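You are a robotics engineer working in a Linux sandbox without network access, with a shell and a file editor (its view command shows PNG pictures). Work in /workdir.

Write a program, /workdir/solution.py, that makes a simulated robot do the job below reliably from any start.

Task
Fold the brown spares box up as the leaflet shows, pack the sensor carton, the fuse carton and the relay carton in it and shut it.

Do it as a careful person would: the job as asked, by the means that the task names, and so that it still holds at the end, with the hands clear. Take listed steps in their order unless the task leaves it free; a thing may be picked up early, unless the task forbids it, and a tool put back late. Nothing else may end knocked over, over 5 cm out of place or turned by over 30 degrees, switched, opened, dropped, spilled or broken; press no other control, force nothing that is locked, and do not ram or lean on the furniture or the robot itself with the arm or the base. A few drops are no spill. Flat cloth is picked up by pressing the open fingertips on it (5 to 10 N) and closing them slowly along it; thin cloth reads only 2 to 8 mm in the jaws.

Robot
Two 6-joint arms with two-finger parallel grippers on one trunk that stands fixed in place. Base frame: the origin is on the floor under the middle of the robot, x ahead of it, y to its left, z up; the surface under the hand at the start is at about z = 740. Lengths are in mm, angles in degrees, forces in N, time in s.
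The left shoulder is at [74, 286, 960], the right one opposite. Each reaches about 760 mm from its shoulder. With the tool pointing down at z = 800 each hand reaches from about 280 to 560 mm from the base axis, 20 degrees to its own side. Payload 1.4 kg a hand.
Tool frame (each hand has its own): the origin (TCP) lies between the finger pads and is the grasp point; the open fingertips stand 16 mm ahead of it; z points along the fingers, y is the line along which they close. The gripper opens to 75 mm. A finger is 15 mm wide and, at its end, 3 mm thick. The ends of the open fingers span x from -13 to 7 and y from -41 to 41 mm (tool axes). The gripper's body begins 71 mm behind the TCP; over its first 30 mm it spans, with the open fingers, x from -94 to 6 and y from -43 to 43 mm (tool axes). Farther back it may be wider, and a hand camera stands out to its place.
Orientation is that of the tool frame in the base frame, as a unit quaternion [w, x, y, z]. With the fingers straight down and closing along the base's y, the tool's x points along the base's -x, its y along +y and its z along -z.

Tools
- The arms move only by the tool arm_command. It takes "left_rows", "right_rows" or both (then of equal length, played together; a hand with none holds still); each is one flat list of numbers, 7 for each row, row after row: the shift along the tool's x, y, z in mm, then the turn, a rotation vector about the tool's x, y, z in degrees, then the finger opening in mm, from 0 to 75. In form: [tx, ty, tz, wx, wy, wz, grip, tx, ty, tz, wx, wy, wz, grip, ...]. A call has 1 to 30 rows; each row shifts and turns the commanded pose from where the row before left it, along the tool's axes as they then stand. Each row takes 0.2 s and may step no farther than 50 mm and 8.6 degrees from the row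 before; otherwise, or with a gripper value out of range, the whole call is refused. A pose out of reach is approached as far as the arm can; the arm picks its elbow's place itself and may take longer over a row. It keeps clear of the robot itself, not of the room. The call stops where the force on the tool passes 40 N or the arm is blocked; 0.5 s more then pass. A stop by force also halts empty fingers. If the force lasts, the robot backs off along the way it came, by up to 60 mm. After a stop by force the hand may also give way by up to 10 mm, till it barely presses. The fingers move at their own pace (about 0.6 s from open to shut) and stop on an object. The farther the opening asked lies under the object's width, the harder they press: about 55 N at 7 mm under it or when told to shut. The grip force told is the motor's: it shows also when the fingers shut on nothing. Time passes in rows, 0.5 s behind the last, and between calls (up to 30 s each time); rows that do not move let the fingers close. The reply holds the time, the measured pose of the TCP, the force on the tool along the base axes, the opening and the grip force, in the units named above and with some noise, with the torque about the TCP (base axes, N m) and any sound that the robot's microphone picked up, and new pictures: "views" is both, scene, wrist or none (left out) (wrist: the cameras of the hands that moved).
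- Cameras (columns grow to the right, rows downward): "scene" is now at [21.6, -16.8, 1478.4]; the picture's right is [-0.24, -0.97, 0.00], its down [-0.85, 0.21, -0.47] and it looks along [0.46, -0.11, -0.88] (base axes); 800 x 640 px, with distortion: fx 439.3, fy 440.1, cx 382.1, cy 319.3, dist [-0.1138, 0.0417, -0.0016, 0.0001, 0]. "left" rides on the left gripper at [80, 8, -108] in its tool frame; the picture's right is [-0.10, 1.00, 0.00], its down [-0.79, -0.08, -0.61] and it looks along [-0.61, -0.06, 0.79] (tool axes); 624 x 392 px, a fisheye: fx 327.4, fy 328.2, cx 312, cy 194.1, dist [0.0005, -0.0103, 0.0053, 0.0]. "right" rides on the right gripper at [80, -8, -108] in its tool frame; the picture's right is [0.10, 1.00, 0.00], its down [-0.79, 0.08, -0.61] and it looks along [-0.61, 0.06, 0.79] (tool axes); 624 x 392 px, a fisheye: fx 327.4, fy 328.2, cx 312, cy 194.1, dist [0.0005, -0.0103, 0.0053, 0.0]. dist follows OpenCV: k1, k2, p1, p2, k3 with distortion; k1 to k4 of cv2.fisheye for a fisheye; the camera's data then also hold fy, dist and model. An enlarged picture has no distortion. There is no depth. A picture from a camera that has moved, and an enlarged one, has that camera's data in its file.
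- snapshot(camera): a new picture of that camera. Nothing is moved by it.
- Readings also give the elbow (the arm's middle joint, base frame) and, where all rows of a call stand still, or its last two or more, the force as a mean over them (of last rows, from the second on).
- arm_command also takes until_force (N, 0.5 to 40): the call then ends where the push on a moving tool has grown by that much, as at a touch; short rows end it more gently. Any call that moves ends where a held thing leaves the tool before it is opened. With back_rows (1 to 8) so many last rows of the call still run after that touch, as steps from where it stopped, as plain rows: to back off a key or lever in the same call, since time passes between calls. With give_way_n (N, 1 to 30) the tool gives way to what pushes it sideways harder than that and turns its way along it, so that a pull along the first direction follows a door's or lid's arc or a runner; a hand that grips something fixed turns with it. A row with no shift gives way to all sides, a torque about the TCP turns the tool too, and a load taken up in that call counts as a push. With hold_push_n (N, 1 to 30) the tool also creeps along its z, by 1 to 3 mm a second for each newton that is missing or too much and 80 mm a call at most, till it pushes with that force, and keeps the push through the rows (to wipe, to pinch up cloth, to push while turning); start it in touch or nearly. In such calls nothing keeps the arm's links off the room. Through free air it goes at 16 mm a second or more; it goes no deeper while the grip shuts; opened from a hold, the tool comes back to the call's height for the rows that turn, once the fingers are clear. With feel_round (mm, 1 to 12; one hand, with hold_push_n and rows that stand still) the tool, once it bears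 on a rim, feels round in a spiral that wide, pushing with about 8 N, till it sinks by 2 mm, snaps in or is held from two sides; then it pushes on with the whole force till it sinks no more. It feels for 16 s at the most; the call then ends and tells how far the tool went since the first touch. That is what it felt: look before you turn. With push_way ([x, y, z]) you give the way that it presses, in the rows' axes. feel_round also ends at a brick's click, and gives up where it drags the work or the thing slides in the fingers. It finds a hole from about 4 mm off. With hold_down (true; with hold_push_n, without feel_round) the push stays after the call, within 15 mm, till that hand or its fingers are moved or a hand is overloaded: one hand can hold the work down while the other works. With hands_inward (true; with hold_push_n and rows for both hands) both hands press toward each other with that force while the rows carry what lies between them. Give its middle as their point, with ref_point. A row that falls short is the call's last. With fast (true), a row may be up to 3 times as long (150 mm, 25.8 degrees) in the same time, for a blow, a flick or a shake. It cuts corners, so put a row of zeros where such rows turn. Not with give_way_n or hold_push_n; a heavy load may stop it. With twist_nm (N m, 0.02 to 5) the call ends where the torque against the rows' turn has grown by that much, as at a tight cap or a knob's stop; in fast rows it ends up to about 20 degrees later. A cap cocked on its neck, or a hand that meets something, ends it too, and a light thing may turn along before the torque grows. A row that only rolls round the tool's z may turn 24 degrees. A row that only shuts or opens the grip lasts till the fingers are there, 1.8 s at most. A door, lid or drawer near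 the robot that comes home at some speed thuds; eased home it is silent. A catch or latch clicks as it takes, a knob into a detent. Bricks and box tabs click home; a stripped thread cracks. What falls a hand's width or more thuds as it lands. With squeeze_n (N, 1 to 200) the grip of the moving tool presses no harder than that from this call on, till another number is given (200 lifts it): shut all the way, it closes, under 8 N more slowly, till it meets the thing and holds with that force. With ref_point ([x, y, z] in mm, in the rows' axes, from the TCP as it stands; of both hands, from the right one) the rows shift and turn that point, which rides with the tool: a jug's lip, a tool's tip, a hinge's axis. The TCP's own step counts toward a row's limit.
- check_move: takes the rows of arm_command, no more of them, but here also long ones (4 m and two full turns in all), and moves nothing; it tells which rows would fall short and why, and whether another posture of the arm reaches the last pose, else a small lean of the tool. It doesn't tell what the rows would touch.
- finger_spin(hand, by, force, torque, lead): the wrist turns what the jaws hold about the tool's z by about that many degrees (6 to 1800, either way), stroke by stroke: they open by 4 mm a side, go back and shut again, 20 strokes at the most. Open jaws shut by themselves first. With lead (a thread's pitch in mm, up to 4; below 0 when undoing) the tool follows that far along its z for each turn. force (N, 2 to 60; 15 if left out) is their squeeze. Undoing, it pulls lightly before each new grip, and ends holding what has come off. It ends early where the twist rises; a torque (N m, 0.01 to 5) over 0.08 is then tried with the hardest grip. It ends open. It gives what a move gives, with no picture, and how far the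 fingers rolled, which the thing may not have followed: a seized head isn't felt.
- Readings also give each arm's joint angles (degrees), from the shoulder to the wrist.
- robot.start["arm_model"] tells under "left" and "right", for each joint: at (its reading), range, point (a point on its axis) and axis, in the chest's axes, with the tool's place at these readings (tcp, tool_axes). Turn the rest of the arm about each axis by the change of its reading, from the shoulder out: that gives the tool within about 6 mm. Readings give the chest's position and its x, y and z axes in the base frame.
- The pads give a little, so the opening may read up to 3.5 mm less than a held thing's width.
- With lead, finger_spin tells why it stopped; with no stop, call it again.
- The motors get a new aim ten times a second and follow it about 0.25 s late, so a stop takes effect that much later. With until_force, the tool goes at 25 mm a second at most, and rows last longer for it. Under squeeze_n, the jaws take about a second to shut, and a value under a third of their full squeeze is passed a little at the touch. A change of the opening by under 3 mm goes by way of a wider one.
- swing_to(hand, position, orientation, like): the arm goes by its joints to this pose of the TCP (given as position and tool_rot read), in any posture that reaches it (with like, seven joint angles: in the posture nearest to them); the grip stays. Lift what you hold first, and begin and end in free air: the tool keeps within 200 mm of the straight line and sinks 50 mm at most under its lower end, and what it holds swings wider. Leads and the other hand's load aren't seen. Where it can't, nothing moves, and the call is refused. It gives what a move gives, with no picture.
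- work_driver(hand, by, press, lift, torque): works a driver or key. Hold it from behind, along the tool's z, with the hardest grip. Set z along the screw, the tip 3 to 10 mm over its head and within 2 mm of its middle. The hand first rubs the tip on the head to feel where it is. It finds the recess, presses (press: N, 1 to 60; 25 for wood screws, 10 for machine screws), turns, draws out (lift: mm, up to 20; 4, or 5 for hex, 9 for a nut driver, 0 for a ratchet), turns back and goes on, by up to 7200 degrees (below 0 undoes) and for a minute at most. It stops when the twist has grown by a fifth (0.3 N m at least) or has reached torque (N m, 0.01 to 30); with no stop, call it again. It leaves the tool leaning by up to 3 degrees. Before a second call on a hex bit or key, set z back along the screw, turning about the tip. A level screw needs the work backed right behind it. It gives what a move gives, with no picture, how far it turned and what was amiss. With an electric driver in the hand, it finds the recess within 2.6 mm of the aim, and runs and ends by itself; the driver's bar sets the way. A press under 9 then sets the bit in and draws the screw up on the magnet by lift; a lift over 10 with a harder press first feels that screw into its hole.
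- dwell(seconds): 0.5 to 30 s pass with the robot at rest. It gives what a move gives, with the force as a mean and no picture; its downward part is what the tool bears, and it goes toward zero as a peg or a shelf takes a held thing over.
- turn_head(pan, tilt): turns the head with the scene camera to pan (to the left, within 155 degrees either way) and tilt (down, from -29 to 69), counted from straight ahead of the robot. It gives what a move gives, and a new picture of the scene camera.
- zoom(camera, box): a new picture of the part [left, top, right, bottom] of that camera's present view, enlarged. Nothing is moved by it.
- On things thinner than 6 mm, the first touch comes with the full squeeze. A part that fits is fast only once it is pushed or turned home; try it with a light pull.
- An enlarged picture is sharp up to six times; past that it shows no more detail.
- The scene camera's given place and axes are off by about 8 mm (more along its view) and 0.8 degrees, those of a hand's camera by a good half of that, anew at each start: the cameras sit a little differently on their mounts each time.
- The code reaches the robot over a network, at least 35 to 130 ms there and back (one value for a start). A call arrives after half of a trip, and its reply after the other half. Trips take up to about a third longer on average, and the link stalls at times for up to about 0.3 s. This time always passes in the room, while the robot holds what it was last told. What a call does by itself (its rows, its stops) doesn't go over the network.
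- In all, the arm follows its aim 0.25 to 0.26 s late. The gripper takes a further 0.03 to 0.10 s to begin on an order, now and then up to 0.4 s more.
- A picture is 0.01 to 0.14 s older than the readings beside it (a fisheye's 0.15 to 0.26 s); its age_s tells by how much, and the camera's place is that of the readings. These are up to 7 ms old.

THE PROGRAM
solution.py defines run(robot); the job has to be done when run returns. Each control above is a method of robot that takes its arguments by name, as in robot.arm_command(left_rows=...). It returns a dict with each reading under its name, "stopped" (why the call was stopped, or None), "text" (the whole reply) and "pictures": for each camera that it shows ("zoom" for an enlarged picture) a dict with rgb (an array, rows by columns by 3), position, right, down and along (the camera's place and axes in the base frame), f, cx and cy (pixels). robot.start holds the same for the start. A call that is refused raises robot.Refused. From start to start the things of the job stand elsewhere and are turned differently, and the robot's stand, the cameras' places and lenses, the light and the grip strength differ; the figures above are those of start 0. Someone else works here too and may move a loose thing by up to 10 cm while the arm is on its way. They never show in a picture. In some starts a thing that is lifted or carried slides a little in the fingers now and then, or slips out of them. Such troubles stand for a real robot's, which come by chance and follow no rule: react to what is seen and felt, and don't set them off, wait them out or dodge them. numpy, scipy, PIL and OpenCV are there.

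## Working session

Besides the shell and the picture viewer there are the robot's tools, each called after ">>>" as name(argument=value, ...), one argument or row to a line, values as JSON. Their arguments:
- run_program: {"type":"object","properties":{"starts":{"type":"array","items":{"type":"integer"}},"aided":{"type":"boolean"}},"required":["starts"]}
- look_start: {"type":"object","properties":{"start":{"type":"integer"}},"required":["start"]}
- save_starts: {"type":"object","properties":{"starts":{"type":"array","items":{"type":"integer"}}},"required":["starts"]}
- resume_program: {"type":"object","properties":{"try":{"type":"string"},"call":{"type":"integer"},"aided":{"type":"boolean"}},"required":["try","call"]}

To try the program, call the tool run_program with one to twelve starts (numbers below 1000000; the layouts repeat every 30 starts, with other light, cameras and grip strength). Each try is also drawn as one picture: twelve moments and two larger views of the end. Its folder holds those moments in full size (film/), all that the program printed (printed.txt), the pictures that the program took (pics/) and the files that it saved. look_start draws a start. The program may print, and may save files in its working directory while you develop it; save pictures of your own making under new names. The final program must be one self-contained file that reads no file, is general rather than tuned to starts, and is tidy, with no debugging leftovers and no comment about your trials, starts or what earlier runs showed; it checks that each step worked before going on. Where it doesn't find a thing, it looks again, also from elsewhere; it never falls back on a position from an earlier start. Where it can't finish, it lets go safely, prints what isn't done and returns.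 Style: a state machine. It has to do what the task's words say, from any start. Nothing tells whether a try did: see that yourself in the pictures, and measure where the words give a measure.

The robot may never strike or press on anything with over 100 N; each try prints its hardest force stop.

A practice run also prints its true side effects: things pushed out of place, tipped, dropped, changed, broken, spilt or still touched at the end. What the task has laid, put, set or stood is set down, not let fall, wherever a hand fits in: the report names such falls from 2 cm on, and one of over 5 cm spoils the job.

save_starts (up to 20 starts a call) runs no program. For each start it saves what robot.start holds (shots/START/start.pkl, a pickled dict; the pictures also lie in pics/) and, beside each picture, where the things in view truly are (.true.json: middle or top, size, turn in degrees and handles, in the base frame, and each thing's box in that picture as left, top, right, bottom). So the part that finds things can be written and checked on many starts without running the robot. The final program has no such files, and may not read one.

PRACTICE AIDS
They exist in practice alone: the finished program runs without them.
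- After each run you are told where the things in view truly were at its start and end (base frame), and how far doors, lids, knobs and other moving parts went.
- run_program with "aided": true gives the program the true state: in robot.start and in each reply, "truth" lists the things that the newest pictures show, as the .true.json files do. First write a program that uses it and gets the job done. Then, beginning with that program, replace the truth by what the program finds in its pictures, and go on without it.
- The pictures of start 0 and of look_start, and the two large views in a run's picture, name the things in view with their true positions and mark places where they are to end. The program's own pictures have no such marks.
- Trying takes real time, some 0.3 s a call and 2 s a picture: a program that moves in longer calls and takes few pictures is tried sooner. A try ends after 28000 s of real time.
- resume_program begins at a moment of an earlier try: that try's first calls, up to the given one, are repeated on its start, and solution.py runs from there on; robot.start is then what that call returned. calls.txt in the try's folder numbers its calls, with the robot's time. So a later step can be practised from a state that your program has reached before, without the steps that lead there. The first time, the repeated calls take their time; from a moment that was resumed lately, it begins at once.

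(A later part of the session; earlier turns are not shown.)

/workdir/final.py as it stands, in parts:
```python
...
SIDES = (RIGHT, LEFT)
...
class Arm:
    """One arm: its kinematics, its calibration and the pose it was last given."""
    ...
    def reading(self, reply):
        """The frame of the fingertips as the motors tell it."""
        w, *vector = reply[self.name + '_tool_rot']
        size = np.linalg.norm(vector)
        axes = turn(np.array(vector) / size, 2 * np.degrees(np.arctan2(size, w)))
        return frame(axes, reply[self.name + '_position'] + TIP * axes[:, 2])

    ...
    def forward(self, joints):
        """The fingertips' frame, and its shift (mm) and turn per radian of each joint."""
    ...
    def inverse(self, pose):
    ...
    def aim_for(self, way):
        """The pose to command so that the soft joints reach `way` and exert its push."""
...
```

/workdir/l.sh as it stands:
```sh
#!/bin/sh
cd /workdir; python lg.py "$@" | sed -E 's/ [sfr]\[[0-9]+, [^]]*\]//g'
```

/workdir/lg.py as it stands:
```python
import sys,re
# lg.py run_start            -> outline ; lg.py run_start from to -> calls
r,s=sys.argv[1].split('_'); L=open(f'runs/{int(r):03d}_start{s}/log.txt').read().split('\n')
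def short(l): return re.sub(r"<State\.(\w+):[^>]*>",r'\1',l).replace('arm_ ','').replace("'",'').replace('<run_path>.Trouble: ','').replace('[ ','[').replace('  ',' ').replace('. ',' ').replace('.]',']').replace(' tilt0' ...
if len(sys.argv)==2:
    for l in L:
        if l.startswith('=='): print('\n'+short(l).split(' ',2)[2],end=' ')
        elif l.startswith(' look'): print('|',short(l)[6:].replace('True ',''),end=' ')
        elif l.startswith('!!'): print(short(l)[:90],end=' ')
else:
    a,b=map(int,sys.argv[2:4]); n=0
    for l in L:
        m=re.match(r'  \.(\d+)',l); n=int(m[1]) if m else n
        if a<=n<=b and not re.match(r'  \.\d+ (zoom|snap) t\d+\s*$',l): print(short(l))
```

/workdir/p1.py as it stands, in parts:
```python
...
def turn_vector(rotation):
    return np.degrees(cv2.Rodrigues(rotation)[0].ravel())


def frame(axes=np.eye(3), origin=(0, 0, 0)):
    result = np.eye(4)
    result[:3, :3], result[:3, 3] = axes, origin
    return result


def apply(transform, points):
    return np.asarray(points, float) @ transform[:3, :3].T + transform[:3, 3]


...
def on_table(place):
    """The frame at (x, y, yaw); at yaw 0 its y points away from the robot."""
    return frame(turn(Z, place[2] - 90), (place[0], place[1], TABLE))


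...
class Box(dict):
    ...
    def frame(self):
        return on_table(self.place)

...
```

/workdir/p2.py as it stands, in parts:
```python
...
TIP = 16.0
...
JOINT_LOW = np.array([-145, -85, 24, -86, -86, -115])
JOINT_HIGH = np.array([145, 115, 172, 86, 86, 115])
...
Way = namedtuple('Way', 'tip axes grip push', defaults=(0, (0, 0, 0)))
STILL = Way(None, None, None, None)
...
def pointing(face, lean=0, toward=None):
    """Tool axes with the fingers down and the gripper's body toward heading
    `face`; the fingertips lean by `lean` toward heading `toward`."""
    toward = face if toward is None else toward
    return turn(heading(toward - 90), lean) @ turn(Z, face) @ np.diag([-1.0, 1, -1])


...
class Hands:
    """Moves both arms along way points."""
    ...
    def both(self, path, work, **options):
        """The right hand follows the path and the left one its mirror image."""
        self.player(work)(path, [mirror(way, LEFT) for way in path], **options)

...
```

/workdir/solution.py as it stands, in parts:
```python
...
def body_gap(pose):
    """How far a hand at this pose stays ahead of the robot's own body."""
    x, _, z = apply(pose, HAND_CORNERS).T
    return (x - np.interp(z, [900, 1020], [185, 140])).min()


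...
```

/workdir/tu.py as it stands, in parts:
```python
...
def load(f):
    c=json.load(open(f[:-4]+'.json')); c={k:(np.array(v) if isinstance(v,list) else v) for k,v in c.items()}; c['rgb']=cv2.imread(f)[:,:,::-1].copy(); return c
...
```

```bash
cd /workdir && ./l.sh 86_54 93 113; ./l.sh 86_47 82 92; for s in 32 39 40 33 41; do n=$(grep "== ROLL_FRONT roll 0" runs/086_start$s/log.txt | sed 's/.*ck//'); echo "# $s"; ./l.sh 86_$s $n $((n+9)) | cut -c1-190; done
```

```text
 .93 t313 r[125 -22 76] e[0 3 -4] F[0 0 -2] g0/44 l[-123 -22 75] e[2 3 -5] F[0 -1 -3] g0/0 FW=26 LS=91 box[416  6  3]
 .94 t314 r[190 -25 107] e[-2 3 -3] F[0 2 -1] g0/45 l[-203 -16 104] e[2 0 -6] F[0 0 -2] g0/0 
 look True 0.97 [413  4  2] [-3 -2 -1] RS=90/90 LS=91/91
== ROLL_FRONT roll 0 t314 ck93
 .96 t321 r[35 -167 13] e[0 -1 -5] F[0 1 2] g0/45 l[-37 9 -1] e[-2 -3 -4] F[-4 1 24] g0/0 
 .97 t328 r[35 -76 62] e[0 -3 -3] F[3 -7 0] g0/46 l[-37 9 -1] e[-2 -3 -4] F[-4 1 24] g0/0 LFE=89 IW=6 WT=8 FW=84 RFE=89
 .98 t332 r[37 -71 39] e[2 -9 -4] F[1 -2 16] g48/0 l[-36 11 -1] e[-1 -1 -4] F[-4 1 24] g0/0 LFE=107 IW=10 WT=84 FW=92 RFE=107 box[418  5  4]
 .99 t334 r[35 -75 34] e[0 -5 7] F[2 -1 25] g48/0 l[-35 11 0] e[0 -1 -3] F[-4 -1 19] g0/0 IW=12
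 .100 t337 r[36 -64 28] e[2 3 14] F[4 -7 28] g26/0 l[-35 12 0] e[0 0 -3] F[-3 0 18] g0/0 LFE=104 IW=15 WT=91 RFE=104 RS=92
 .101 t339 r[36 -64 33] e[1 4 19] F[2 -3 22] g10/60 l[-35 12 0] e[0 0 -3] F[-4 1 18] g0/0 LFE=92 IW=54 WT=99 RFE=92
 .102 t342 r[36 -64 33] e[1 4 19] F[3 -4 22] g10/60 l[-148 20 82] e[2 0 -8] F[1 5 -2] g0/0 
 .103 t345 r[31 -121 81] e[-4 7 -3] F[0 0 -3] g36/0 LFE=88 IW=29 WT=57 FW=52 RFE=88 box[391  8  2]
 .104 t349 r[198 -85 107] e[-1 -1 -3] F[-1 -5 0] g0/46 l[-195 -74 106] e[0 -2 -4] F[1 5 -1] g0/0 
 look True 0.98 [388  6  0] [-2 -2 -2] FW=54/52 WT=44/57 IW=30/29
== ROLL_FRONT roll 1 t349 ck103
 .106 t357 r[35 -157 12] e[0 9 -6] F[0 -1 3] g0/46 l[-37 8 -1] e[-2 -4 -4] F[-4 0 25] g0/0 
 .107 t363 r[32 -66 62] e[-3 7 -3] F[3 -5 1] g0/46 l[-37 8 -1] e[-2 -4 -4] F[-4 0 24] g0/0 FW=57
 .108 t368 r[30 -61 27] e[-4 2 -16] F[-2 1 8] g48/0 l[-37 8 -1] e[-2 -4 -4] F[-3 0 24] g0/0 LFE=86 IW=42 WT=84 FW=-0 RFE=84 box[390  8  2]
 .109 t370 r[37 -88 4] e[3 -18 -24] F[-3 5 11] g48/0 l[-35 8 0] e[0 -4 -3] F[-3 1 16] g0/0 IW=24 WT=47 box[389  7  1]
 .110 t372 r[39 -86 3] e[4 -19 -12] F[2 -4 16] g26/2 l[-35 8 0] e[0 -4 -3] F[-3 1 18] g0/0 
 .111 t375 r[38 -81 4] e[3 -13 -10] F[-2 0 7] g0/44 l[-35 8 0] e[0 -4 -3] F[-4 1 18] g0/0 
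 .112 t377 r[38 -81 4] e[3 -13 -10] F[0 0 8] g0/44 l[-147 21 86] e[3 1 -4] F[0 4 -2] g0/0 
 .113 t380 r[33 -100 80] e[-8 2 -4] F[0 0 -3] g36/0 FW=13 box[356  1 -1]
 .82 t272 r[130 -21 75] e[5 4 -5] F[0 0 -1] g0/43 l[-126 -23 74] e[-1 2 -6] F[1 -1 -3] g0/43 RS=92 LS=92 box[402 -4 -2]
 .83 t273 r[209 -12 104] e[5 1 -6] F[-1 -1 -2] g0/43 l[-192 -25 104] e[-1 0 -6] F[1 -1 -3] g0/43 
 look True 0.98 [402  0 -2] [0 4 0] RS=92/92 LS=92/92
== ROLL_FRONT roll 0 t273 ck82
 .85 t279 r[39 -164 12] e[4 2 -6] F[0 0 1] g0/43 l[-36 8 -2] e[-1 -4 -5] F[-3 0 24] g0/43 
 .86 t286 r[41 -77 60] e[6 -4 -5] F[3 -7 1] g0/42 l[-36 8 -2] e[-1 -4 -5] F[-3 1 23] g0/43 WT=7 IW=6 FW=81
 .87 t290 r[43 -67 37] e[8 -4 -6] F[1 -2 14] g48/0 l[-35 9 -2] e[0 -3 -5] F[-3 0 24] g0/43 RFE=109 WT=88 IW=10 FW=92 LFE=109 box[404 -5 -1]
 .88 t292 r[41 -70 33] e[6 0 6] F[3 -2 26] g48/0 l[-35 10 0] e[0 -2 -3] F[-3 -1 18] g0/43 
 .89 t294 r[43 -59 29] e[9 8 15] F[4 -6 31] g26/0 l[-35 10 0] e[0 -2 -3] F[-3 -1 17] g0/43 IW=13
 .90 t296 r[42 -62 33] e[7 6 19] F[3 -3 26] g10/56 l[-35 10 0] e[0 -2 -3] F[-2 -1 18] g0/43 RFE=90 WT=98 IW=57 FW=88 LFE=90
 .91 t299 r[42 -62 33] e[7 6 19] F[3 -3 25] g10/56 l[-151 18 82] e[-1 -2 -8] F[0 0 -3] g0/43 
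 .92 t302 r[40 -107 81] e[2 8 -3] F[1 0 -2] g36/0 WT=57 IW=30 FW=52 box[382  0 -2]
# 32
 .89 t296 r[126 -22 82] e[1 3 2] F[0 0 -3] g0/40 l[-128 -19 80] e[-3 6 0] F[0 0 -3] g0/41 LS=92 RS=92 box[392  2  1]
 .90 t298 r[195 -22 110] e[1 1 0] F[0 -1 -3] g0/40 l[-202 -13 109] e[-1 3 -1] F[0 0 -3] g0/42 
 look True 0.98 [407  3  1] [15 1 0] RS=92/92 LS=92/92
== ROLL_FRONT roll 0 t298 ck89
 .92 t304 r[33 -161 18] e[-2 5 0] F[-2 -1 3] g0/40 l[-38 9 1] e[-3 -3 -2] F[-4 2 22] g0/42 
 .93 t311 r[37 -78 66] e[2 -5 1] F[3 -6 -1] g0/40 l[-38 10 1] e[-3 -2 -2] F[-4 1 22] g0/42 IW=5 WT=6 FW=81
 .94 t315 r[37 -63 33] e[3 0 -10] F[-1 -1 8] g48/0 l[-37 11 1] e[-2 -1 -2] F[-4 0 22] g0/42 IW=10 WT=96 FW=91 LFE=99 RFE=99 box[394  1  2]
 .95 t317 r[37 -65 17] e[2 5 -10] F[0 3 8] g49/1 l[-37 11 2] e[-2 -1 -1] F[-4 -1 16] g0/42 IW=36 WT=99 LFE=94 RFE=94
 .96 t319 r[37 -60 5] e[2 7 -9] F[2 -1 8] g26/3 l[-36 10 2] e[-1 -2 -1] F[-3 -1 15] g0/42 IW=54 LFE=92 RFE=92 box[392  0  1]
 .97 t322 r[36 -65 5] e[1 3 -9] F[-4 6 2] g9/51 l[-36 10 2] e[-1 -2 -1] F[-3 -1 16] g0/42 IW=110 WT=71 LFE=90 RFE=90
 .98 t324 r[37 -66 5] e[2 2 -9] F[-3 2 2] g9/49 l[-154 24 90] e[-4 4 0] F[0 5 -2] g0/42 IW=107 WT=74 box[391 -1  1] tilt2
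# 39
 .85 t291 r[126 -21 81] e[1 4 1] F[0 -1 -2] g0/45 l[-125 -21 80] e[0 4 0] F[2 -1 -3] g0/41 RS=91 FW=26 LS=90 box[409  3 -2]
 .86 t292 r[205 -11 109] e[-1 3 -1] F[0 0 -3] g0/44 l[-190 -28 110] e[0 2 0] F[0 1 -2] g0/41 
 look True 0.96 [412  4 -2] [3 1 0] RS=91/91 LS=91/90
== ROLL_FRONT roll 0 t292 ck85
 .88 t299 r[35 -166 18] e[0 0 0] F[-1 1 3] g0/46 l[-35 8 0] e[0 -4 -3] F[-3 1 22] g0/41 
 .89 t305 r[36 -78 67] e[1 -5 2] F[4 -7 0] g0/46 l[-35 8 0] e[0 -4 -3] F[-2 1 22] g0/41 RFE=89 IW=6 WT=7 FW=80 LFE=89
 .90 t310 r[37 -63 35] e[2 0 -9] F[-1 0 9] g48/0 l[-34 8 0] e[1 -4 -3] F[-3 1 22] g0/41 RFE=96 IW=11 WT=93 FW=91 LFE=96 box[410  2 -2]
 .91 t311 r[37 -67 15] e[2 3 -13] F[0 3 6] g49/2 l[-34 9 1] e[1 -3 -2] F[-3 0 16] g0/40 IW=42 WT=99 LFE=94
 .92 t314 r[36 -60 4] e[1 7 -11] F[0 3 0] g29/1 l[-33 9 4] e[2 -3 1] F[-1 -1 2] g0/41 !stopped in row 8 (right hand): the held thing left the tool; the commanded pose is now the measured one
 .93 t315 r[35 -63 4] e[1 4 -10] F[1 2 0] g26/1 l[-33 9 4] e[2 -3 1] F[-1 0 3] g0/41 !stopped in row 2 (right hand): the held thing left the tool; the commanded pose is now the measured one 
 .94 t316 r[37 -67 3] e[2 0 -11] F[-1 2 2] g26/2 l[-33 7 2] e[2 -5 -1] F[-3 -2 9] g0/41 IW=67 box[403  1 -5]
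# 40
 .108 t357 r[125 -22 77] e[0 3 -3] F[0 0 -2] g0/40 l[-125 -21 81] e[0 4 1] F[1 -1 -2] g0/41 FW=27 LS=90 box[418  4 -1]
 .109 t358 r[206 -16 107] e[-1 0 -3] F[0 0 -2] g0/41 l[-191 -30 111] e[-1 2 1] F[0 3 -1] g0/41 
 look True 0.96 [414 -0 -2] [-4 -4 -1] RS=91/91 LS=90/90
== ROLL_FRONT roll 0 t358 ck108
 .111 t364 r[36 -166 14] e[1 0 -4] F[1 0 2] g0/41 l[-35 10 0] e[0 -2 -3] F[-2 1 21] g0/41 
 .112 t371 r[36 -77 64] e[1 -4 -1] F[4 -7 0] g0/40 l[-35 10 -1] e[0 -2 -4] F[-3 1 21] g0/40 RFE=89 FW=82 WT=7 IW=6 LFE=89
 .113 t375 r[36 -68 38] e[1 -5 -5] F[-1 -2 13] g48/0 l[-34 11 -1] e[1 -1 -4] F[-1 2 21] g0/41 RFE=102 FW=91 WT=87 IW=11 LFE=102 box[420  3  0]
 .114 t377 r[33 -68 18] e[-2 2 -10] F[-1 4 9] g49/3 l[-34 12 1] e[1 0 -2] F[-2 1 16] g0/40 RFE=94 WT=99 LS=92 IW=36 LFE=94
 .115 t379 r[35 -65 2] e[0 2 -13] F[2 -1 9] g26/19 l[-33 9 1] e[2 -3 -2] F[-1 1 14] g0/41 RFE=92 IW=55 LFE=92 box[415  2 -3]
 .116 t382 r[35 -70 4] e[0 -2 -10] F[-5 4 5] g9/50 l[-33 9 1] e[2 -3 -2] F[-3 -1 16] g0/40 RFE=90 WT=70 IW=110 LFE=90
 .117 t384 r[35 -70 4] e[0 -2 -10] F[-2 2 5] g9/49 l[-150 20 89] e[0 0 -1] F[0 0 -3] g0/41 box[415  2 -2] tilt1
# 33
 .97 t312 r[127 -18 81] e[2 7 1] F[-1 0 -2] g0/45 l[-126 -20 80] e[-1 5 0] F[0 0 -2] g0/42 LS=92 box[405 -23 -1]
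 .98 t314 r[204 -19 110] e[1 2 0] F[-1 0 -2] g0/46 l[-193 -32 109] e[-1 -1 -1] F[2 5 -2] g0/44 
 look True 0.97 [417 -22 -1] [12 1 0] RS=91/92 LS=92/92
== ROLL_FRONT roll 0 t314 ck97
 .100 t320 r[38 -165 19] e[3 1 1] F[0 1 2] g0/45 l[-37 10 2] e[-2 -2 -1] F[-4 0 23] g0/43 
 .101 t326 r[37 -77 66] e[2 -4 1] F[4 -7 0] g0/45 l[-37 10 1] e[-2 -2 -2] F[-4 -1 22] g0/42 WT=7 FW=82 IW=6 LFE=89
 .102 t331 r[39 -63 36] e[4 0 -8] F[-1 0 8] g48/0 l[-36 12 1] e[-1 0 -2] F[-3 -2 21] g0/43 RFE=99 WT=92 FW=91 IW=10 LFE=99 box[408 -24  1]
 .103 t332 r[37 -65 16] e[2 5 -11] F[-1 3 7] g48/2 l[-35 13 2] e[0 1 -1] F[-4 1 16] g0/43 RFE=94 WT=99 IW=38 LFE=94
 .104 t335 r[38 -61 5] e[3 6 -10] F[2 0 9] g26/3 l[-35 12 2] e[0 0 -1] F[-3 -1 16] g0/43 RFE=92 IW=54 LFE=92 box[405 -25 -1]
 .105 t337 r[37 -66 5] e[2 2 -9] F[-4 5 1] g9/54 l[-34 12 2] e[1 0 -1] F[-3 0 15] g0/42 RFE=90 WT=71 IW=109 LFE=90
 .106 t340 r[38 -67 5] e[3 1 -9] F[-3 2 2] g9/53 l[-152 21 86] e[-2 1 -4] F[1 6 -2] g0/43 WT=73 IW=107 box[404 -26 -1] tilt2
# 41
 .93 t319 r[128 -22 78] e[3 3 -2] F[0 0 -2] g0/42 l[-125 -18 80] e[0 7 0] F[0 0 -2] g0/39 RS=92 LS=90 box[419 -4 -3]
 .94 t320 r[208 -18 107] e[3 0 -3] F[1 0 -4] g0/42 l[-191 -29 107] e[0 3 -3] F[1 -1 -2] g0/39 
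 look True 0.98 [415  1 -2] [-4 5 1] RS=92/92 LS=90/90
== ROLL_FRONT roll 0 t320 ck93
 .96 t327 r[37 -167 16] e[2 -1 -2] F[-2 0 2] g0/42 l[-36 13 -1] e[-1 1 -4] F[-3 2 22] g0/39 
 .97 t333 r[38 -76 65] e[3 -3 0] F[3 -7 -2] g0/42 l[-36 13 -1] e[-1 1 -4] F[-2 1 22] g0/39 IW=5 WT=6 FW=83 LFE=89 box[419 -5 -3]
 .98 t338 r[39 -67 37] e[4 -4 -6] F[0 0 12] g48/0 l[-35 14 -1] e[0 2 -4] F[-2 2 23] g0/40 RFE=104 IW=10 WT=89 FW=91 LFE=104 box[421 -6 -2]
 .99 t340 r[36 -70 32] e[2 0 5] F[2 1 22] g48/0 l[-35 15 0] e[0 3 -3] F[-3 1 16] g0/39 IW=15 WT=92
 .100 t342 r[37 -60 6] e[3 7 -9] F[1 0 10] g26/2 l[-35 14 0] e[0 2 -3] F[-3 2 16] g0/40 RFE=93 IW=54 WT=98 LFE=93
 .101 t344 r[38 -64 8] e[3 4 -6] F[-4 5 4] g9/49 l[-34 14 1] e[1 2 -2] F[-3 1 16] g0/39 RFE=90 IW=110 WT=70 LFE=90
 .102 t347 r[38 -65 7] e[3 3 -7] F[-2 2 6] g9/46 l[-152 21 88] e[-2 1 -2] F[0 -2 -3] g0/40 IW=106 WT=74 box[420 -7 -2] tilt2
```

```bash
cd /workdir && cat > /tmp/j.py <<'E'
import pickle,glob,re
exec(open('final.py').read())
np.set_printoptions(precision=2,suppress=True,linewidth=200)
for s in (32,39,40,33,41,54,47):
  for side in SIDES:
    E=[];D=[]
    for f in sorted(glob.glob(f'runs/086_start{s}/ck_*.pkl'),key=lambda f:int(re.findall(r'ck_(\d+)',f)[0])):
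        n,st,d=pickle.load(open(f,'rb')); a=Arm.__new__(Arm); vars(a).update(d['arms'][side])
        q=a.inverse(a.reading(d['hands']['reply'])); E.append(q-a.joints); D.append(a.drift)
    E=np.array(E);D=np.array(D); b=[];fr=[];rs=[]
    for j in range(6):
        A=np.c_[np.ones(len(E)),D[:,j]]; c=np.linalg.solve(A.T@A+np.diag([0,.5]),A.T@E[:,j]); b.append(c[0]); fr.append(c[1]); rs.append((E[:,j]-A@c).std())
    print(s,side,len(E),'bias',np.array(b),'fric',np.array(fr),'res',np.array(rs))
E
python /tmp/j.py
```

```text
32 1 47 bias [-0.01 -0.63  0.56 -0.49 -0.08  0.2 ] fric [ 0.07 -0.21 -0.02 -0.14 -0.08  0.09] res [0.27 0.43 0.77 0.65 0.7  0.6 ]
32 -1 47 bias [ 0.31 -0.08 -0.2   0.05  0.05  0.24] fric [ 0.07 -0.04  0.   -0.2   0.07  0.09] res [0.2  0.35 0.52 0.75 0.56 0.48]
39 1 44 bias [ 0.05  0.08 -0.04 -0.59 -0.26  0.03] fric [ 0.12 -0.01 -0.01 -0.05 -0.01  0.09] res [0.14 0.34 0.46 0.83 0.57 0.56]
39 -1 44 bias [ 0.03 -0.2   0.16 -0.28  0.16 -0.3 ] fric [-0.01 -0.07  0.08 -0.2   0.08  0.05] res [0.2  0.28 0.38 0.69 0.69 0.57]
40 1 49 bias [ 0.2  -0.28  0.73 -1.22 -0.14  0.28] fric [ 0.11 -0.18  0.12 -0.03  0.13  0.12] res [0.23 0.27 0.57 0.8  0.55 0.54]
40 -1 49 bias [ 0.1  -0.13 -0.13 -0.2  -0.14  0.09] fric [ 0.04 -0.06  0.13 -0.05  0.32  0.19] res [0.18 0.4  0.36 0.7  0.53 0.44]
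33 1 45 bias [-0.16 -0.05 -0.26  0.1  -0.15 -0.04] fric [ 0.09 -0.11  0.   -0.43  0.01  0.25] res [0.21 0.34 0.42 0.81 0.51 0.56]
33 -1 45 bias [-0.06 -0.06 -0.19  0.05  0.12  0.12] fric [ 0.14 -0.09  0.03 -0.17  0.23  0.04] res [0.16 0.37 0.36 0.69 0.58 0.52]
41 1 45 bias [-0.06 -0.32  0.45 -0.7  -0.17  0.15] fric [ 0.16 -0.23  0.07 -0.19 -0.02  0.13] res [0.17 0.4  0.44 0.83 0.66 0.57]
41 -1 45 bias [ 0.05 -0.1  -0.08 -0.3  -0.14  0.05] fric [ 0.14 -0.13  0.07 -0.28  0.22 -0.  ] res [0.16 0.33 0.41 0.73 0.63 0.54]
54 1 24 bias [ 0.42 -0.    0.2  -0.65 -0.34  0.34] fric [ 0.17 -0.1  -0.02 -0.37  0.09  0.3 ] res [0.34 0.49 0.49 0.83 0.81 0.56]
54 -1 24 bias [-0.22 -0.23  0.49 -1.07  0.33 -0.12] fric [-0.02 -0.18  0.04  0.02  0.1   0.16] res [0.37 0.42 0.47 0.8  0.82 0.43]
47 1 23 bias [-0.18  0.06  0.38 -0.57 -0.5   0.04] fric [ 0.07  0.13 -0.07 -0.33  0.07  0.15] res [0.2  0.27 0.3  0.72 0.76 0.51]
47 -1 23 bias [-0.21 -0.    0.24 -0.56  0.39 -0.02] fric [ 0.07 -0.18 -0.04 -0.02  0.24  0.26] res [0.24 0.33 0.32 0.65 0.82 0.45]
```

```bash
cd /workdir && python lg.py 86_44 3 22 | cut -c1-260; grep -n "OOR\|out of reach" runs/086_start44/calls.txt | head -3 | cut -c1-400
```

```text
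 .3 t12 l[-89 -301 65] e[1 -1 0] F[0 0 2] g75/0 
 .4 t14 l[-90 -301 40] e[1 0 0] F[1 0 2] g75/0 
 .5 t16 l[-81 -312 24] e[-2 4 0] F[-1 -1 7] g0/39 
 .6 t21 l[-210 -290 84] e[-3 6 0] F[1 -1 -2] g0/38 s[285, 210, 752, 67, 0]
 .7 t25 r[300 -63 198] e[2 -2 -2] F[2 -3 -2] g75/0 l[-294 -418 201] e[0 -1 1] F[1 1 -3] g75/0 
== CLEAR clear 1 t25 ck6
 .9 t32 r[159 -152 63] e[0 0 -2] F[-1 1 2] g75/0 
 .10 t34 r[155 -155 39] e[0 -1 -1] F[0 1 3] g75/0 
 .11 t35 r[160 -173 43] e[-2 0 23] F[-1 1 2] g0/37 !right hand OOR: row 4 (row 4: the arm would meet the robots body; short by 6.0 mm and 1.0 degrees) 
!! TROUBLE a hand fell short of its way
 .12 t38 r[152 -163 139] e[-5 2 29] F[-1 0 -2] g20/0 l[-295 -418 223] e[-1 -1 3] F[-2 1 2] g75/0 
 .13 swin t38 
== CLEAR (trouble, CLEAR) 0 t38 ck6
 .14 t43 r[298 -64 200] e[1 -2 0] F[-1 0 -3] g75/0 l[-296 -418 202] e[-2 0 2] F[0 1 2] g75/0 
== CLEAR clear 2 t43 ck13
 .16 t49 r[159 -152 63] e[0 -1 -2] F[0 0 2] g75/0 
 .17 t50 r[154 -155 39] e[0 -1 -1] F[0 2 3] g75/0 
 .18 t52 r[159 -173 41] e[-3 0 21] F[-1 0 2] g0/40 !right hand OOR: row 5 (row 5: the arm would meet the robots body; short by 6.0 mm and 0.0 degrees) 
!! TROUBLE a hand fell short of its way
 .19 t55 r[151 -162 136] e[-6 2 26] F[1 0 -2] g20/0 l[-295 -419 223] e[-1 -2 3] F[-2 3 3] g75/0 
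 .20 swin t56 
== CLEAR (trouble, CLEAR) 1 t56 ck13
 .21 t60 r[298 -64 201] e[1 -2 1] F[0 -1 -2] g75/0 l[-296 -418 201] e[-2 -1 1] F[0 -1 1] g75/0 
== CLEAR clear 3 t60 ck20
```

```bash
cd /workdir && cat > /tmp/n.py <<'E'
import json,numpy as np
for n in range(30):
    T={t['name']:t for c in('scene','left','right') for t in json.load(open(f'shots/{n}/pics/000_{c}.true.json'))['things']}
    for k in('sensor','fuse','relay'):
        t=T.get(k+' carton')
        if t and (t['centre'][0]<275 or t['centre'][0]>640): print(n,k,t['centre'][:2],(t['yaw']+90+90)%180-90,end='; ')
E
python /tmp/n.py; cat p1.py p2.py > solution.py; sed -n '/^def camera_frame/,/^$/p' p3.py >> solution.py; cat >> solution.py <<'E'

def run(robot):
    h=Hands(robot); RF=on_table((0,0,0))
    h.both([Way((345,240,200),pointing(90),0),STILL],RF)
    for side in SIDES:
        a=h.arms[side]
        for y in (60,120,180,240,300,380):
            o=[]
            for face,lean in ((90,14),(90,24),(90,34),(-90,14),(-90,24),(45,14),(45,24)):
                rows=[]; cur=a.aim; ax=pointing(face*side,lean,180); xs=list(range(270,165,-5))
                for p in [(300,-y*side,900),(300,-y*side,755)]+[(x,-y*side,755) for x in xs]:
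                    P=frame(ax,p); rows+=[*(cur[:3,:3].T@(apply(P,-TIP*Z)-apply(cur,-TIP*Z))),*turn_vector(cur[:3,:3].T@ax),0]; cur=P
                try: t=robot.check_move(**{a.name+'_rows':[float(v) for v in rows]})['text']
                except robot.Refused as e: t=str(e)
                print(side,y,face,lean,t,file=open('log.txt','a'))
                m=re.search(r'rows? (\d+)',t); k=int(m[1]) if m else 0
                jl=[x for x in xs if (lambda q:(q>JOINT_LOW).all() and (q<JOINT_HIGH).all())(a.inverse(frame(ax,(x,-y*side,755))))]
                o.append(f"{face}/{lean}:{xs[k-3] if k>=3 else k}{'b' if 'body' in t[:200] else ''}(j{min(jl or [0])})")
            print(side,y,*o)
E
```

```text
0 fuse [266.0, -312.0] 57.0; 0 relay [273.0, -119.0] -87.0; 1 sensor [236.0, 205.0] -8.0; 1 fuse [241.0, -112.0] 50.0; 3 fuse [215.0, -248.0] -11.0; 8 sensor [250.0, 122.0] -80.0; 8 fuse [269.0, -208.0] -27.0; 10 fuse [691.0, -123.0] 74.0; 11 sensor [274.0, 386.0] 75.0; 14 sensor [210.0, 111.0] 67.0; 14 fuse [212.0, -181.0] -63.0; 19 fuse [653.0, -144.0] 78.0; 20 relay [254.0, -273.0] 85.0; 
```

>>> run_program(
  starts=[44],
  aided=true,
)

```text
start 44: the program ran to its end; ended at 14 s after 85 calls; force stops 0; side effects: none; picture: runs/087_start44/film.png
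truly, at the start (base frame, mm): brown spares box middle [446.0, -124.0, 741.0], turned -121.0 degrees; sensor carton middle [210.0, 111.0, 752.0], turned 157.0 degrees; brown spares box inside top [447.0, -125.0, 743.0], turned -121.0 degrees; fuse carton middle [212.0, -181.0, 750.0], turned -153.0 degrees; relay carton middle [322.0, -339.0, 753.0], turned -50.0 degrees; brown spares box inner wall middle [330.0, -55.0, 741.0], turned to 0.0 degrees (shut 90.0, open 0.0); brown spares box wall top middle [349.0, -66.0, 741.0], turned to -0.0 degrees (shut 90.0, open 0.0); brown spares box front wall middle [368.0, -78.0, 741.0], turned to -0.0 degrees (shut 90.0, open 0.0); brown spares box left front ear middle [429.0, 26.0, 741.0], turned to 0.0 degrees (shut 90.0, open 0.0); brown spares box right front ear middle [305.0, -180.0, 741.0], turned to 0.0 degrees (shut 90.0, open 0.0); brown spares box right side middle [384.0, -228.0, 741.0], turned to 0.0 degrees (shut 90.0, open 0.0); brown spares box right back ear middle [461.0, -274.0, 741.0], turned to 0.0 degrees (shut 90.0, open 0.0); brown spares box left side middle [508.0, -21.0, 741.0], turned to 0.0 degrees (shut 90.0, open 0.0); brown spares box back wall middle [524.0, -171.0, 741.0], turned to -0.0 degrees (shut 90.0, open 0.0); brown spares box right lid wing middle [542.0, -311.0, 741.0], turned to 0.0 degrees (shut 90.0, open 0.0); brown spares box left back ear middle [585.0, -67.0, 741.0], turned to 0.0 degrees (shut 90.0, open 0.0)
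truly, at the end (base frame, mm): brown spares box middle [446.0, -124.0, 741.0], turned -121.0 degrees; sensor carton middle [210.0, 111.0, 752.0], turned 157.0 degrees; brown spares box inside top [447.0, -125.0, 743.0], turned -121.0 degrees; fuse carton middle [212.0, -181.0, 750.0], turned -153.0 degrees; relay carton middle [322.0, -339.0, 753.0], turned -50.0 degrees; brown spares box right front ear middle [305.0, -180.0, 741.0], turned to 0.0 degrees (shut 90.0, open 0.0); brown spares box right side middle [384.0, -228.0, 741.0], turned to 0.0 degrees (shut 90.0, open 0.0); brown spares box right back ear middle [461.0, -274.0, 741.0], turned to 0.0 degrees (shut 90.0, open 0.0); brown spares box front wall middle [368.0, -78.0, 741.0], turned to -0.0 degrees (shut 90.0, open 0.0); brown spares box wall top middle [349.0, -66.0, 741.0], turned to -0.0 degrees (shut 90.0, open 0.0); brown spares box inner wall middle [330.0, -55.0, 741.0], turned to 0.0 degrees (shut 90.0, open 0.0); brown spares box right lid wing middle [542.0, -311.0, 741.0], turned to 0.0 degrees (shut 90.0, open 0.0); brown spares box back wall middle [524.0, -171.0, 741.0], turned to -0.0 degrees (shut 90.0, open 0.0); brown spares box left front ear middle [429.0, 26.0, 741.0], turned to 0.0 degrees (shut 90.0, open 0.0); brown spares box lid middle [597.0, -215.0, 741.0], turned to 0.0 degrees (shut 90.0, open 0.0)
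truly, parts that move: brown spares box inner wall turns from 90 (shut) to 0 (open) degrees: 0 at the start, 0 to 0 on the way, 0 at the end; brown spares box wall top turns from 90 (shut) to 0 (open) degrees: -0 at the start, -0 to -0 on the way, -0 at the end; brown spares box front wall turns from 90 (shut) to 0 (open) degrees: -0 at the start, -0 to -0 on the way, -0 at the end; brown spares box left front ear turns from 90 (shut) to 0 (open) degrees: 0 at the start, 0 to 0 on the way, 0 at the end; brown spares box right front ear turns from 90 (shut) to 0 (open) degrees: 0 at the start, 0 to 0 on the way, 0 at the end; brown spares box right side turns from 90 (shut) to 0 (open) degrees: 0 at the start, 0 to 0 on the way, 0 at the end; brown spares box right back ear turns from 90 (shut) to 0 (open) degrees: 0 at the start, 0 to 0 on the way, 0 at the end; brown spares box left side turns from 90 (shut) to 0 (open) degrees: 0 at the start, 0 to 0 on the way, 0 at the end
1 60 90/14:180b(j170) 90/24:1(j170) 90/34:1(j170) -90/14:1(j0) -90/24:1(j0) 45/14:0(j170) 45/24:1(j170)
1 120 90/14:180b(j170) 90/24:0(j170) 90/34:1(j170) -90/14:255(j0) -90/24:210(j255) 45/14:0(j170) 45/24:0(j170)
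1 180 90/14:180b(j170) 90/24:0(j170) 90/34:1(j170) -90/14:180b(j175) -90/24:0(j170) 45/14:0(j170) 45/24:0(j170)
1 240 90/14:180b(j170) 90/24:0(j170) 90/34:1(j170) -90/14:180b(j170) -90/24:0(j170) 45/14:0(j170) 45/24:0(j170)
1 300 90/14:180b(j170) 90/24:0(j170) 90/34:1(j170) -90/14:180b(j170) -90/24:0(j170) 45/14:0(j170) 45/24:0(j170)
1 380 90/14:180b(j170) 90/24:0(j170) 90/34:1(j170) -90/14:180b(j170) -90/24:0(j170) 45/14:0(j170) 45/24:0(j170)
-1 60 90/14:180b(j170) 90/24:1(j170) 90/34:1(j170) -90/14:1(j0) -90/24:1(j0) 45/14:0(j170) 45/24:1(j170)
-1 120 90/14:180b(j170) 90/24:0(j170) 90/34:1(j170) -90/14:250(j0) -90/24:210(j255) 45/14:0(j170) 45/24:0(j170)
-1 180 90/14:180b(j170) 90/24:0(j170) 90/34:1(j170) -90/14:180b(j175) -90/24:0(j170) 45/14:0(j170) 45/24:0(j170)
-1 240 90/14:180b(j170) 90/24:0(j170) 90/34:1(j170) -90/14:180b(j170) -90/24:0(j170) 45/14:0(j170) 45/24:0(j170)
-1 300 90/14:180b(j170) 90/24:0(j170) 90/34:1(j170) -90/14:180b(j170) -90/24:0(j170) 45/14:0(j170) 45/24:0(j170)
-1 380 90/14:180b(j170) 90/24:0(j170) 90/34:1(j170) -90/14:180b(j170) -90/24:0(j170) 45/14:0(j170) 45/24:0(j170)
```

```bash
cd /workdir && python - <<'E'
s=open('solution.py').read(); s=s[:s.index('def run(robot)')]
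s+='''
def run(robot):
    h=Hands(robot); RF=on_table((0,0,0))
    h.both([Way((345,240,200),pointing(90),75),STILL],RF)
    side=1; a=h.arms[side]
    for y,z,g in ((180,760,0),(180,785,0),(180,785,75),(180,810,75),(180,840,75),(100,785,75),(300,785,75),(380,785,75)):
            o=[]
            for face,lean in ((90,0),(90,14),(90,24),(60,24),(110,24),(130,14)):
                rows=[]; cur=a.aim; ax=pointing(face*side,lean,180); xs=list(range(270,165,-5))
                for p in [(330,-y*side,860),(300,-y*side,z)]+[(x,-y*side,z) for x in xs]:
                    P=frame(ax,p); rows+=[*(cur[:3,:3].T@(apply(P,-TIP*Z)-apply(cur,-TIP*Z))),*turn_vector(cur[:3,:3].T@ax),g]; cur=P
                try: t=robot.check_move(**{a.name+'_rows':[float(v) for v in rows]})['text']
                except robot.Refused as e: t=str(e)
                print(side,y,face,lean,t,file=open('log.txt','a'))
                m=re.search(r'rows? (\\d+)',t); k=int(m[1]) if m else 0
                jl=[x for x in xs if body_gap(frame(ax,(x,-y*side,z)))>=0]
                o.append(f"{face}/{lean}:{xs[k-3] if k>=3 else k}{'b' if 'body' in t[:200] else ''}(m{min(jl or [0])})")
            print(y,z,g,*o)
'''
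open('solution.py','w').write(s)
E
```

```text
(no output)
```

>>> run_program(
  starts=[44],
  aided=true,
)

```text
start 44: the program ran to its end; ended at 9 s after 49 calls; force stops 0; side effects: none; picture: runs/088_start44/film.png
truly, at the start (base frame, mm): brown spares box middle [446.0, -124.0, 741.0], turned -121.0 degrees; sensor carton middle [210.0, 111.0, 752.0], turned 157.0 degrees; brown spares box inside top [447.0, -125.0, 743.0], turned -121.0 degrees; fuse carton middle [212.0, -181.0, 750.0], turned -153.0 degrees; relay carton middle [322.0, -339.0, 753.0], turned -50.0 degrees; brown spares box inner wall middle [330.0, -55.0, 741.0], turned to 0.0 degrees (shut 90.0, open 0.0); brown spares box wall top middle [349.0, -66.0, 741.0], turned to -0.0 degrees (shut 90.0, open 0.0); brown spares box front wall middle [368.0, -78.0, 741.0], turned to -0.0 degrees (shut 90.0, open 0.0); brown spares box left front ear middle [429.0, 26.0, 741.0], turned to 0.0 degrees (shut 90.0, open 0.0); brown spares box right front ear middle [305.0, -180.0, 741.0], turned to 0.0 degrees (shut 90.0, open 0.0); brown spares box right side middle [384.0, -228.0, 741.0], turned to 0.0 degrees (shut 90.0, open 0.0); brown spares box right back ear middle [461.0, -274.0, 741.0], turned to 0.0 degrees (shut 90.0, open 0.0); brown spares box left side middle [508.0, -21.0, 741.0], turned to 0.0 degrees (shut 90.0, open 0.0); brown spares box back wall middle [524.0, -171.0, 741.0], turned to -0.0 degrees (shut 90.0, open 0.0); brown spares box right lid wing middle [542.0, -311.0, 741.0], turned to 0.0 degrees (shut 90.0, open 0.0); brown spares box left back ear middle [585.0, -67.0, 741.0], turned to 0.0 degrees (shut 90.0, open 0.0)
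truly, at the end (base frame, mm): brown spares box middle [446.0, -124.0, 741.0], turned -121.0 degrees; sensor carton middle [210.0, 111.0, 752.0], turned 157.0 degrees; brown spares box inside top [447.0, -125.0, 743.0], turned -121.0 degrees; fuse carton middle [212.0, -181.0, 750.0], turned -153.0 degrees; relay carton middle [322.0, -339.0, 753.0], turned -50.0 degrees; brown spares box right front ear middle [305.0, -180.0, 741.0], turned to 0.0 degrees (shut 90.0, open 0.0); brown spares box right side middle [384.0, -228.0, 741.0], turned to 0.0 degrees (shut 90.0, open 0.0); brown spares box right back ear middle [461.0, -274.0, 741.0], turned to 0.0 degrees (shut 90.0, open 0.0); brown spares box front wall middle [368.0, -78.0, 741.0], turned to -0.0 degrees (shut 90.0, open 0.0); brown spares box wall top middle [349.0, -66.0, 741.0], turned to -0.0 degrees (shut 90.0, open 0.0); brown spares box right lid wing middle [542.0, -311.0, 741.0], turned to 0.0 degrees (shut 90.0, open 0.0); brown spares box inner wall middle [330.0, -55.0, 741.0], turned to 0.0 degrees (shut 90.0, open 0.0); brown spares box back wall middle [524.0, -171.0, 741.0], turned to -0.0 degrees (shut 90.0, open 0.0); brown spares box left front ear middle [429.0, 26.0, 741.0], turned to 0.0 degrees (shut 90.0, open 0.0); brown spares box lid middle [597.0, -215.0, 741.0], turned to 0.0 degrees (shut 90.0, open 0.0)
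truly, parts that move: brown spares box inner wall turns from 90 (shut) to 0 (open) degrees: 0 at the start, 0 to 0 on the way, 0 at the end; brown spares box wall top turns from 90 (shut) to 0 (open) degrees: -0 at the start, -0 to -0 on the way, -0 at the end; brown spares box front wall turns from 90 (shut) to 0 (open) degrees: -0 at the start, -0 to -0 on the way, -0 at the end; brown spares box left front ear turns from 90 (shut) to 0 (open) degrees: 0 at the start, 0 to 0 on the way, 0 at the end; brown spares box right front ear turns from 90 (shut) to 0 (open) degrees: 0 at the start, 0 to 0 on the way, 0 at the end; brown spares box right side turns from 90 (shut) to 0 (open) degrees: 0 at the start, 0 to 0 on the way, 0 at the end; brown spares box right back ear turns from 90 (shut) to 0 (open) degrees: 0 at the start, 0 to 0 on the way, 0 at the end; brown spares box left side turns from 90 (shut) to 0 (open) degrees: 0 at the start, 0 to 0 on the way, 0 at the end
180 760 0 90/0:220b(m230) 90/14:205b(m210) 90/24:190b(m210) 60/24:190b(m205) 110/24:210b(m220) 130/14:245b(m255)
180 785 0 90/0:220b(m230) 90/14:200b(m210) 90/24:195b(m210) 60/24:195b(m205) 110/24:200b(m220) 130/14:225b(m255)
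180 785 75 90/0:220b(m230) 90/14:200b(m210) 90/24:195b(m210) 60/24:195b(m205) 110/24:200b(m220) 130/14:225b(m255)
180 810 75 90/0:210b(m230) 90/14:200b(m210) 90/24:195b(m210) 60/24:195b(m205) 110/24:195b(m210) 130/14:210b(m250)
180 840 75 90/0:200b(m220) 90/14:200b(m210) 90/24:195b(m210) 60/24:195b(m205) 110/24:195b(m210) 130/14:195b(m240)
100 785 75 90/0:220b(m230) 90/14:200b(m210) 90/24:195b(m210) 60/24:195b(m205) 110/24:200b(m220) 130/14:225b(m255)
300 785 75 90/0:220b(m230) 90/14:200b(m210) 90/24:195b(m210) 60/24:195b(m205) 110/24:200b(m220) 130/14:1(m255)
380 785 75 90/0:220b(m230) 90/14:200b(m210) 90/24:195b(m210) 60/24:195b(m205) 110/24:220(m220) 130/14:1(m255)
```

```bash
cd /workdir && sed -n 9,14p runs/086_start44/calls.txt | cut -c1-700; grep -n "ARM_SAG\|ARM_SPREAD" p3.py | head -3; cat > /tmp/j.py <<'E'
import pickle,glob,re
exec(open('final.py').read())
np.set_printoptions(precision=1,suppress=True,linewidth=200)
n,st,d=pickle.load(open('runs/086_start44/ck_13.pkl','rb')); a=Arm.__new__(Arm); vars(a).update(d['arms'][1]); a.way=Way(*a.way)
print(a.joint_error,a.base_error,d['scene']['cartons'])
for p in ((235,-181,780),(218,-181,785),(218,-181,780),(218,-181,774),(218,-181,760)):
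    P=a.aim_for(Way(np.array(p,float),pointing(90,14,180),0,np.zeros(3))); print(P[:3,3],P[:3,2],P[:3,0],body_gap(P),a.joints)
E
python /tmp/j.py
```

```text
9 31.5 s arm_command
10 33.5 s arm_command
11 35.2 s arm_command
12 37.6 s arm_command
13 38.5 s swing_to
14 42.6 s arm_command
11:ARM_SPREAD = np.array([1.2, 1, 1, 2, 2, 2, 15, 15, 8])
12:ARM_SAG = np.array([0, -0.4, -0.2, 2.3, 0, 0, 6, 0, -3])
317:    weight = np.diag(ARM_SPREAD ** -2.0)
[-0.4 -0.9 -0.4  0.8  1.3  1. ] [ 3.6 -0.  -5.5] {'fuse': array([ 214. , -174.5,  117. ]), 'relay': array([ 325., -340.,   39.]), 'sensor': array([289. , 215.5,  66. ])}
[ 231.9 -190.4  775.2] [-0.2 -0.  -1. ] [ 0. -1.  0.] 22.236446574763107 [ 37.5  19.4 129.8  42.6   7.1 -54.7]
[ 213.7 -180.1  786.5] [-0.2  0.  -1. ] [ 0. -1. -0.] 5.014863035225773 [ 39.8  16.1 132.9  42.5   7.6 -52.5]
[ 208.8 -184.2  775.6] [-0.3 -0.  -1. ] [ 0. -1.  0.] 0.5980562308106414 [ 39.8  17.  133.3  41.2   7.6 -52.5]
[ 208.6 -184.4  769.7] [-0.3 -0.  -1. ] [ 0. -1.  0.] 0.3856160441995087 [ 39.8  18.  133.7  39.7   7.6 -52.5]
[ 208.2 -184.8  756. ] [-0.3 -0.  -1. ] [ 0. -1.  0.] 0.0 [ 39.8  20.6 134.5  36.2   7.6 -52.5]
```

```bash
cd /workdir && cat > /tmp/j.py <<'E'
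import pickle,glob,re
exec(open('final.py').read())
np.set_printoptions(precision=1,suppress=True,linewidth=200)
for s in (32,39,40,33,41,54,47):
  for side in SIDES:
    E=[]
    for f in sorted(glob.glob(f'runs/086_start{s}/ck_*.pkl'),key=lambda f:int(re.findall(r'ck_(\d+)',f)[0]))[:18]:
        n,st,d=pickle.load(open(f,'rb')); a=Arm.__new__(Arm); vars(a).update(d['arms'][side])
        P=a.reading(d['hands']['reply']); Q=a.forward(a.joints)[0]; E.append(np.r_[P[:3,3]-Q[:3,3],turn_vector(P[:3,:3]@Q[:3,:3].T)])
    R=a.reading(st)
    print(s,side,'start',R[:3,3].round(),turn_vector(R[:3,:3]@pointing(0).T),'mean err',np.mean(E,0))
E
python /tmp/j.py
```

```text
32 1 start [ 358. -162.  936.] [0.8 0.2 0.5] mean err [ 1.4  0.9  1.4  0.4 -0.5 -0.1]
32 -1 start [307. 127. 957.] [-0.8 -0.  -0.6] mean err [ 1.9  0.7  0.2 -0.2 -0.3  0.2]
39 1 start [ 360. -159.  935.] [0.7 0.  0.5] mean err [ 2.7  0.8 -0.1  0.1 -0.5 -0.2]
39 -1 start [264.  61. 985.] [-0.8  0.2 -0.6] mean err [ 1.2 -0.6  0.9 -0.2 -0.3  0.1]
40 1 start [ 258. -467.  980.] [-0.5  0.2 -0.6] mean err [ 1.4  1.  -0.6  0.2 -0.5  0.1]
40 -1 start [314. 111. 937.] [-0.6 -0.1 -0.6] mean err [ 2.5 -2.   2.  -0.5 -0.6 -0.1]
33 1 start [ 308. -124.  935.] [0.8 0.  0.5] mean err [ 2.2 -0.1  0.3  0.1 -0.4 -0.2]
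33 -1 start [313. 120. 970.] [ 0.  -0.5 -0.5] mean err [ 1.4 -0.6  0.5 -0.3 -0.3 -0.2]
41 1 start [324. -79. 936.] [-0.  -0.6  0.7] mean err [ 1.6 -0.3 -0.3  0.1 -0.5 -0.2]
41 -1 start [288. 171. 996.] [ 0.2 -0.5 -0.6] mean err [ 2.4 -0.9  1.3 -0.4 -0.6  0. ]
54 1 start [ 296. -151.  956.] [0.8 0.1 0.3] mean err [ 1.   1.6 -1.2 -0.  -0.5  0.1]
54 -1 start [311. 118. 937.] [-0.7 -0.1 -0.6] mean err [ 1.3 -0.8 -1.2  0.  -0.6 -0. ]
47 1 start [ 296. -151.  965.] [0.7 0.5 0.2] mean err [ 1.6 -1.6 -1.5 -0.3 -0.5 -0.2]
47 -1 start [316. 113. 936.] [ 0.5 -0.6 -0.3] mean err [ 0.4 -0.8 -1.8  0.1 -0.3 -0.2]
```

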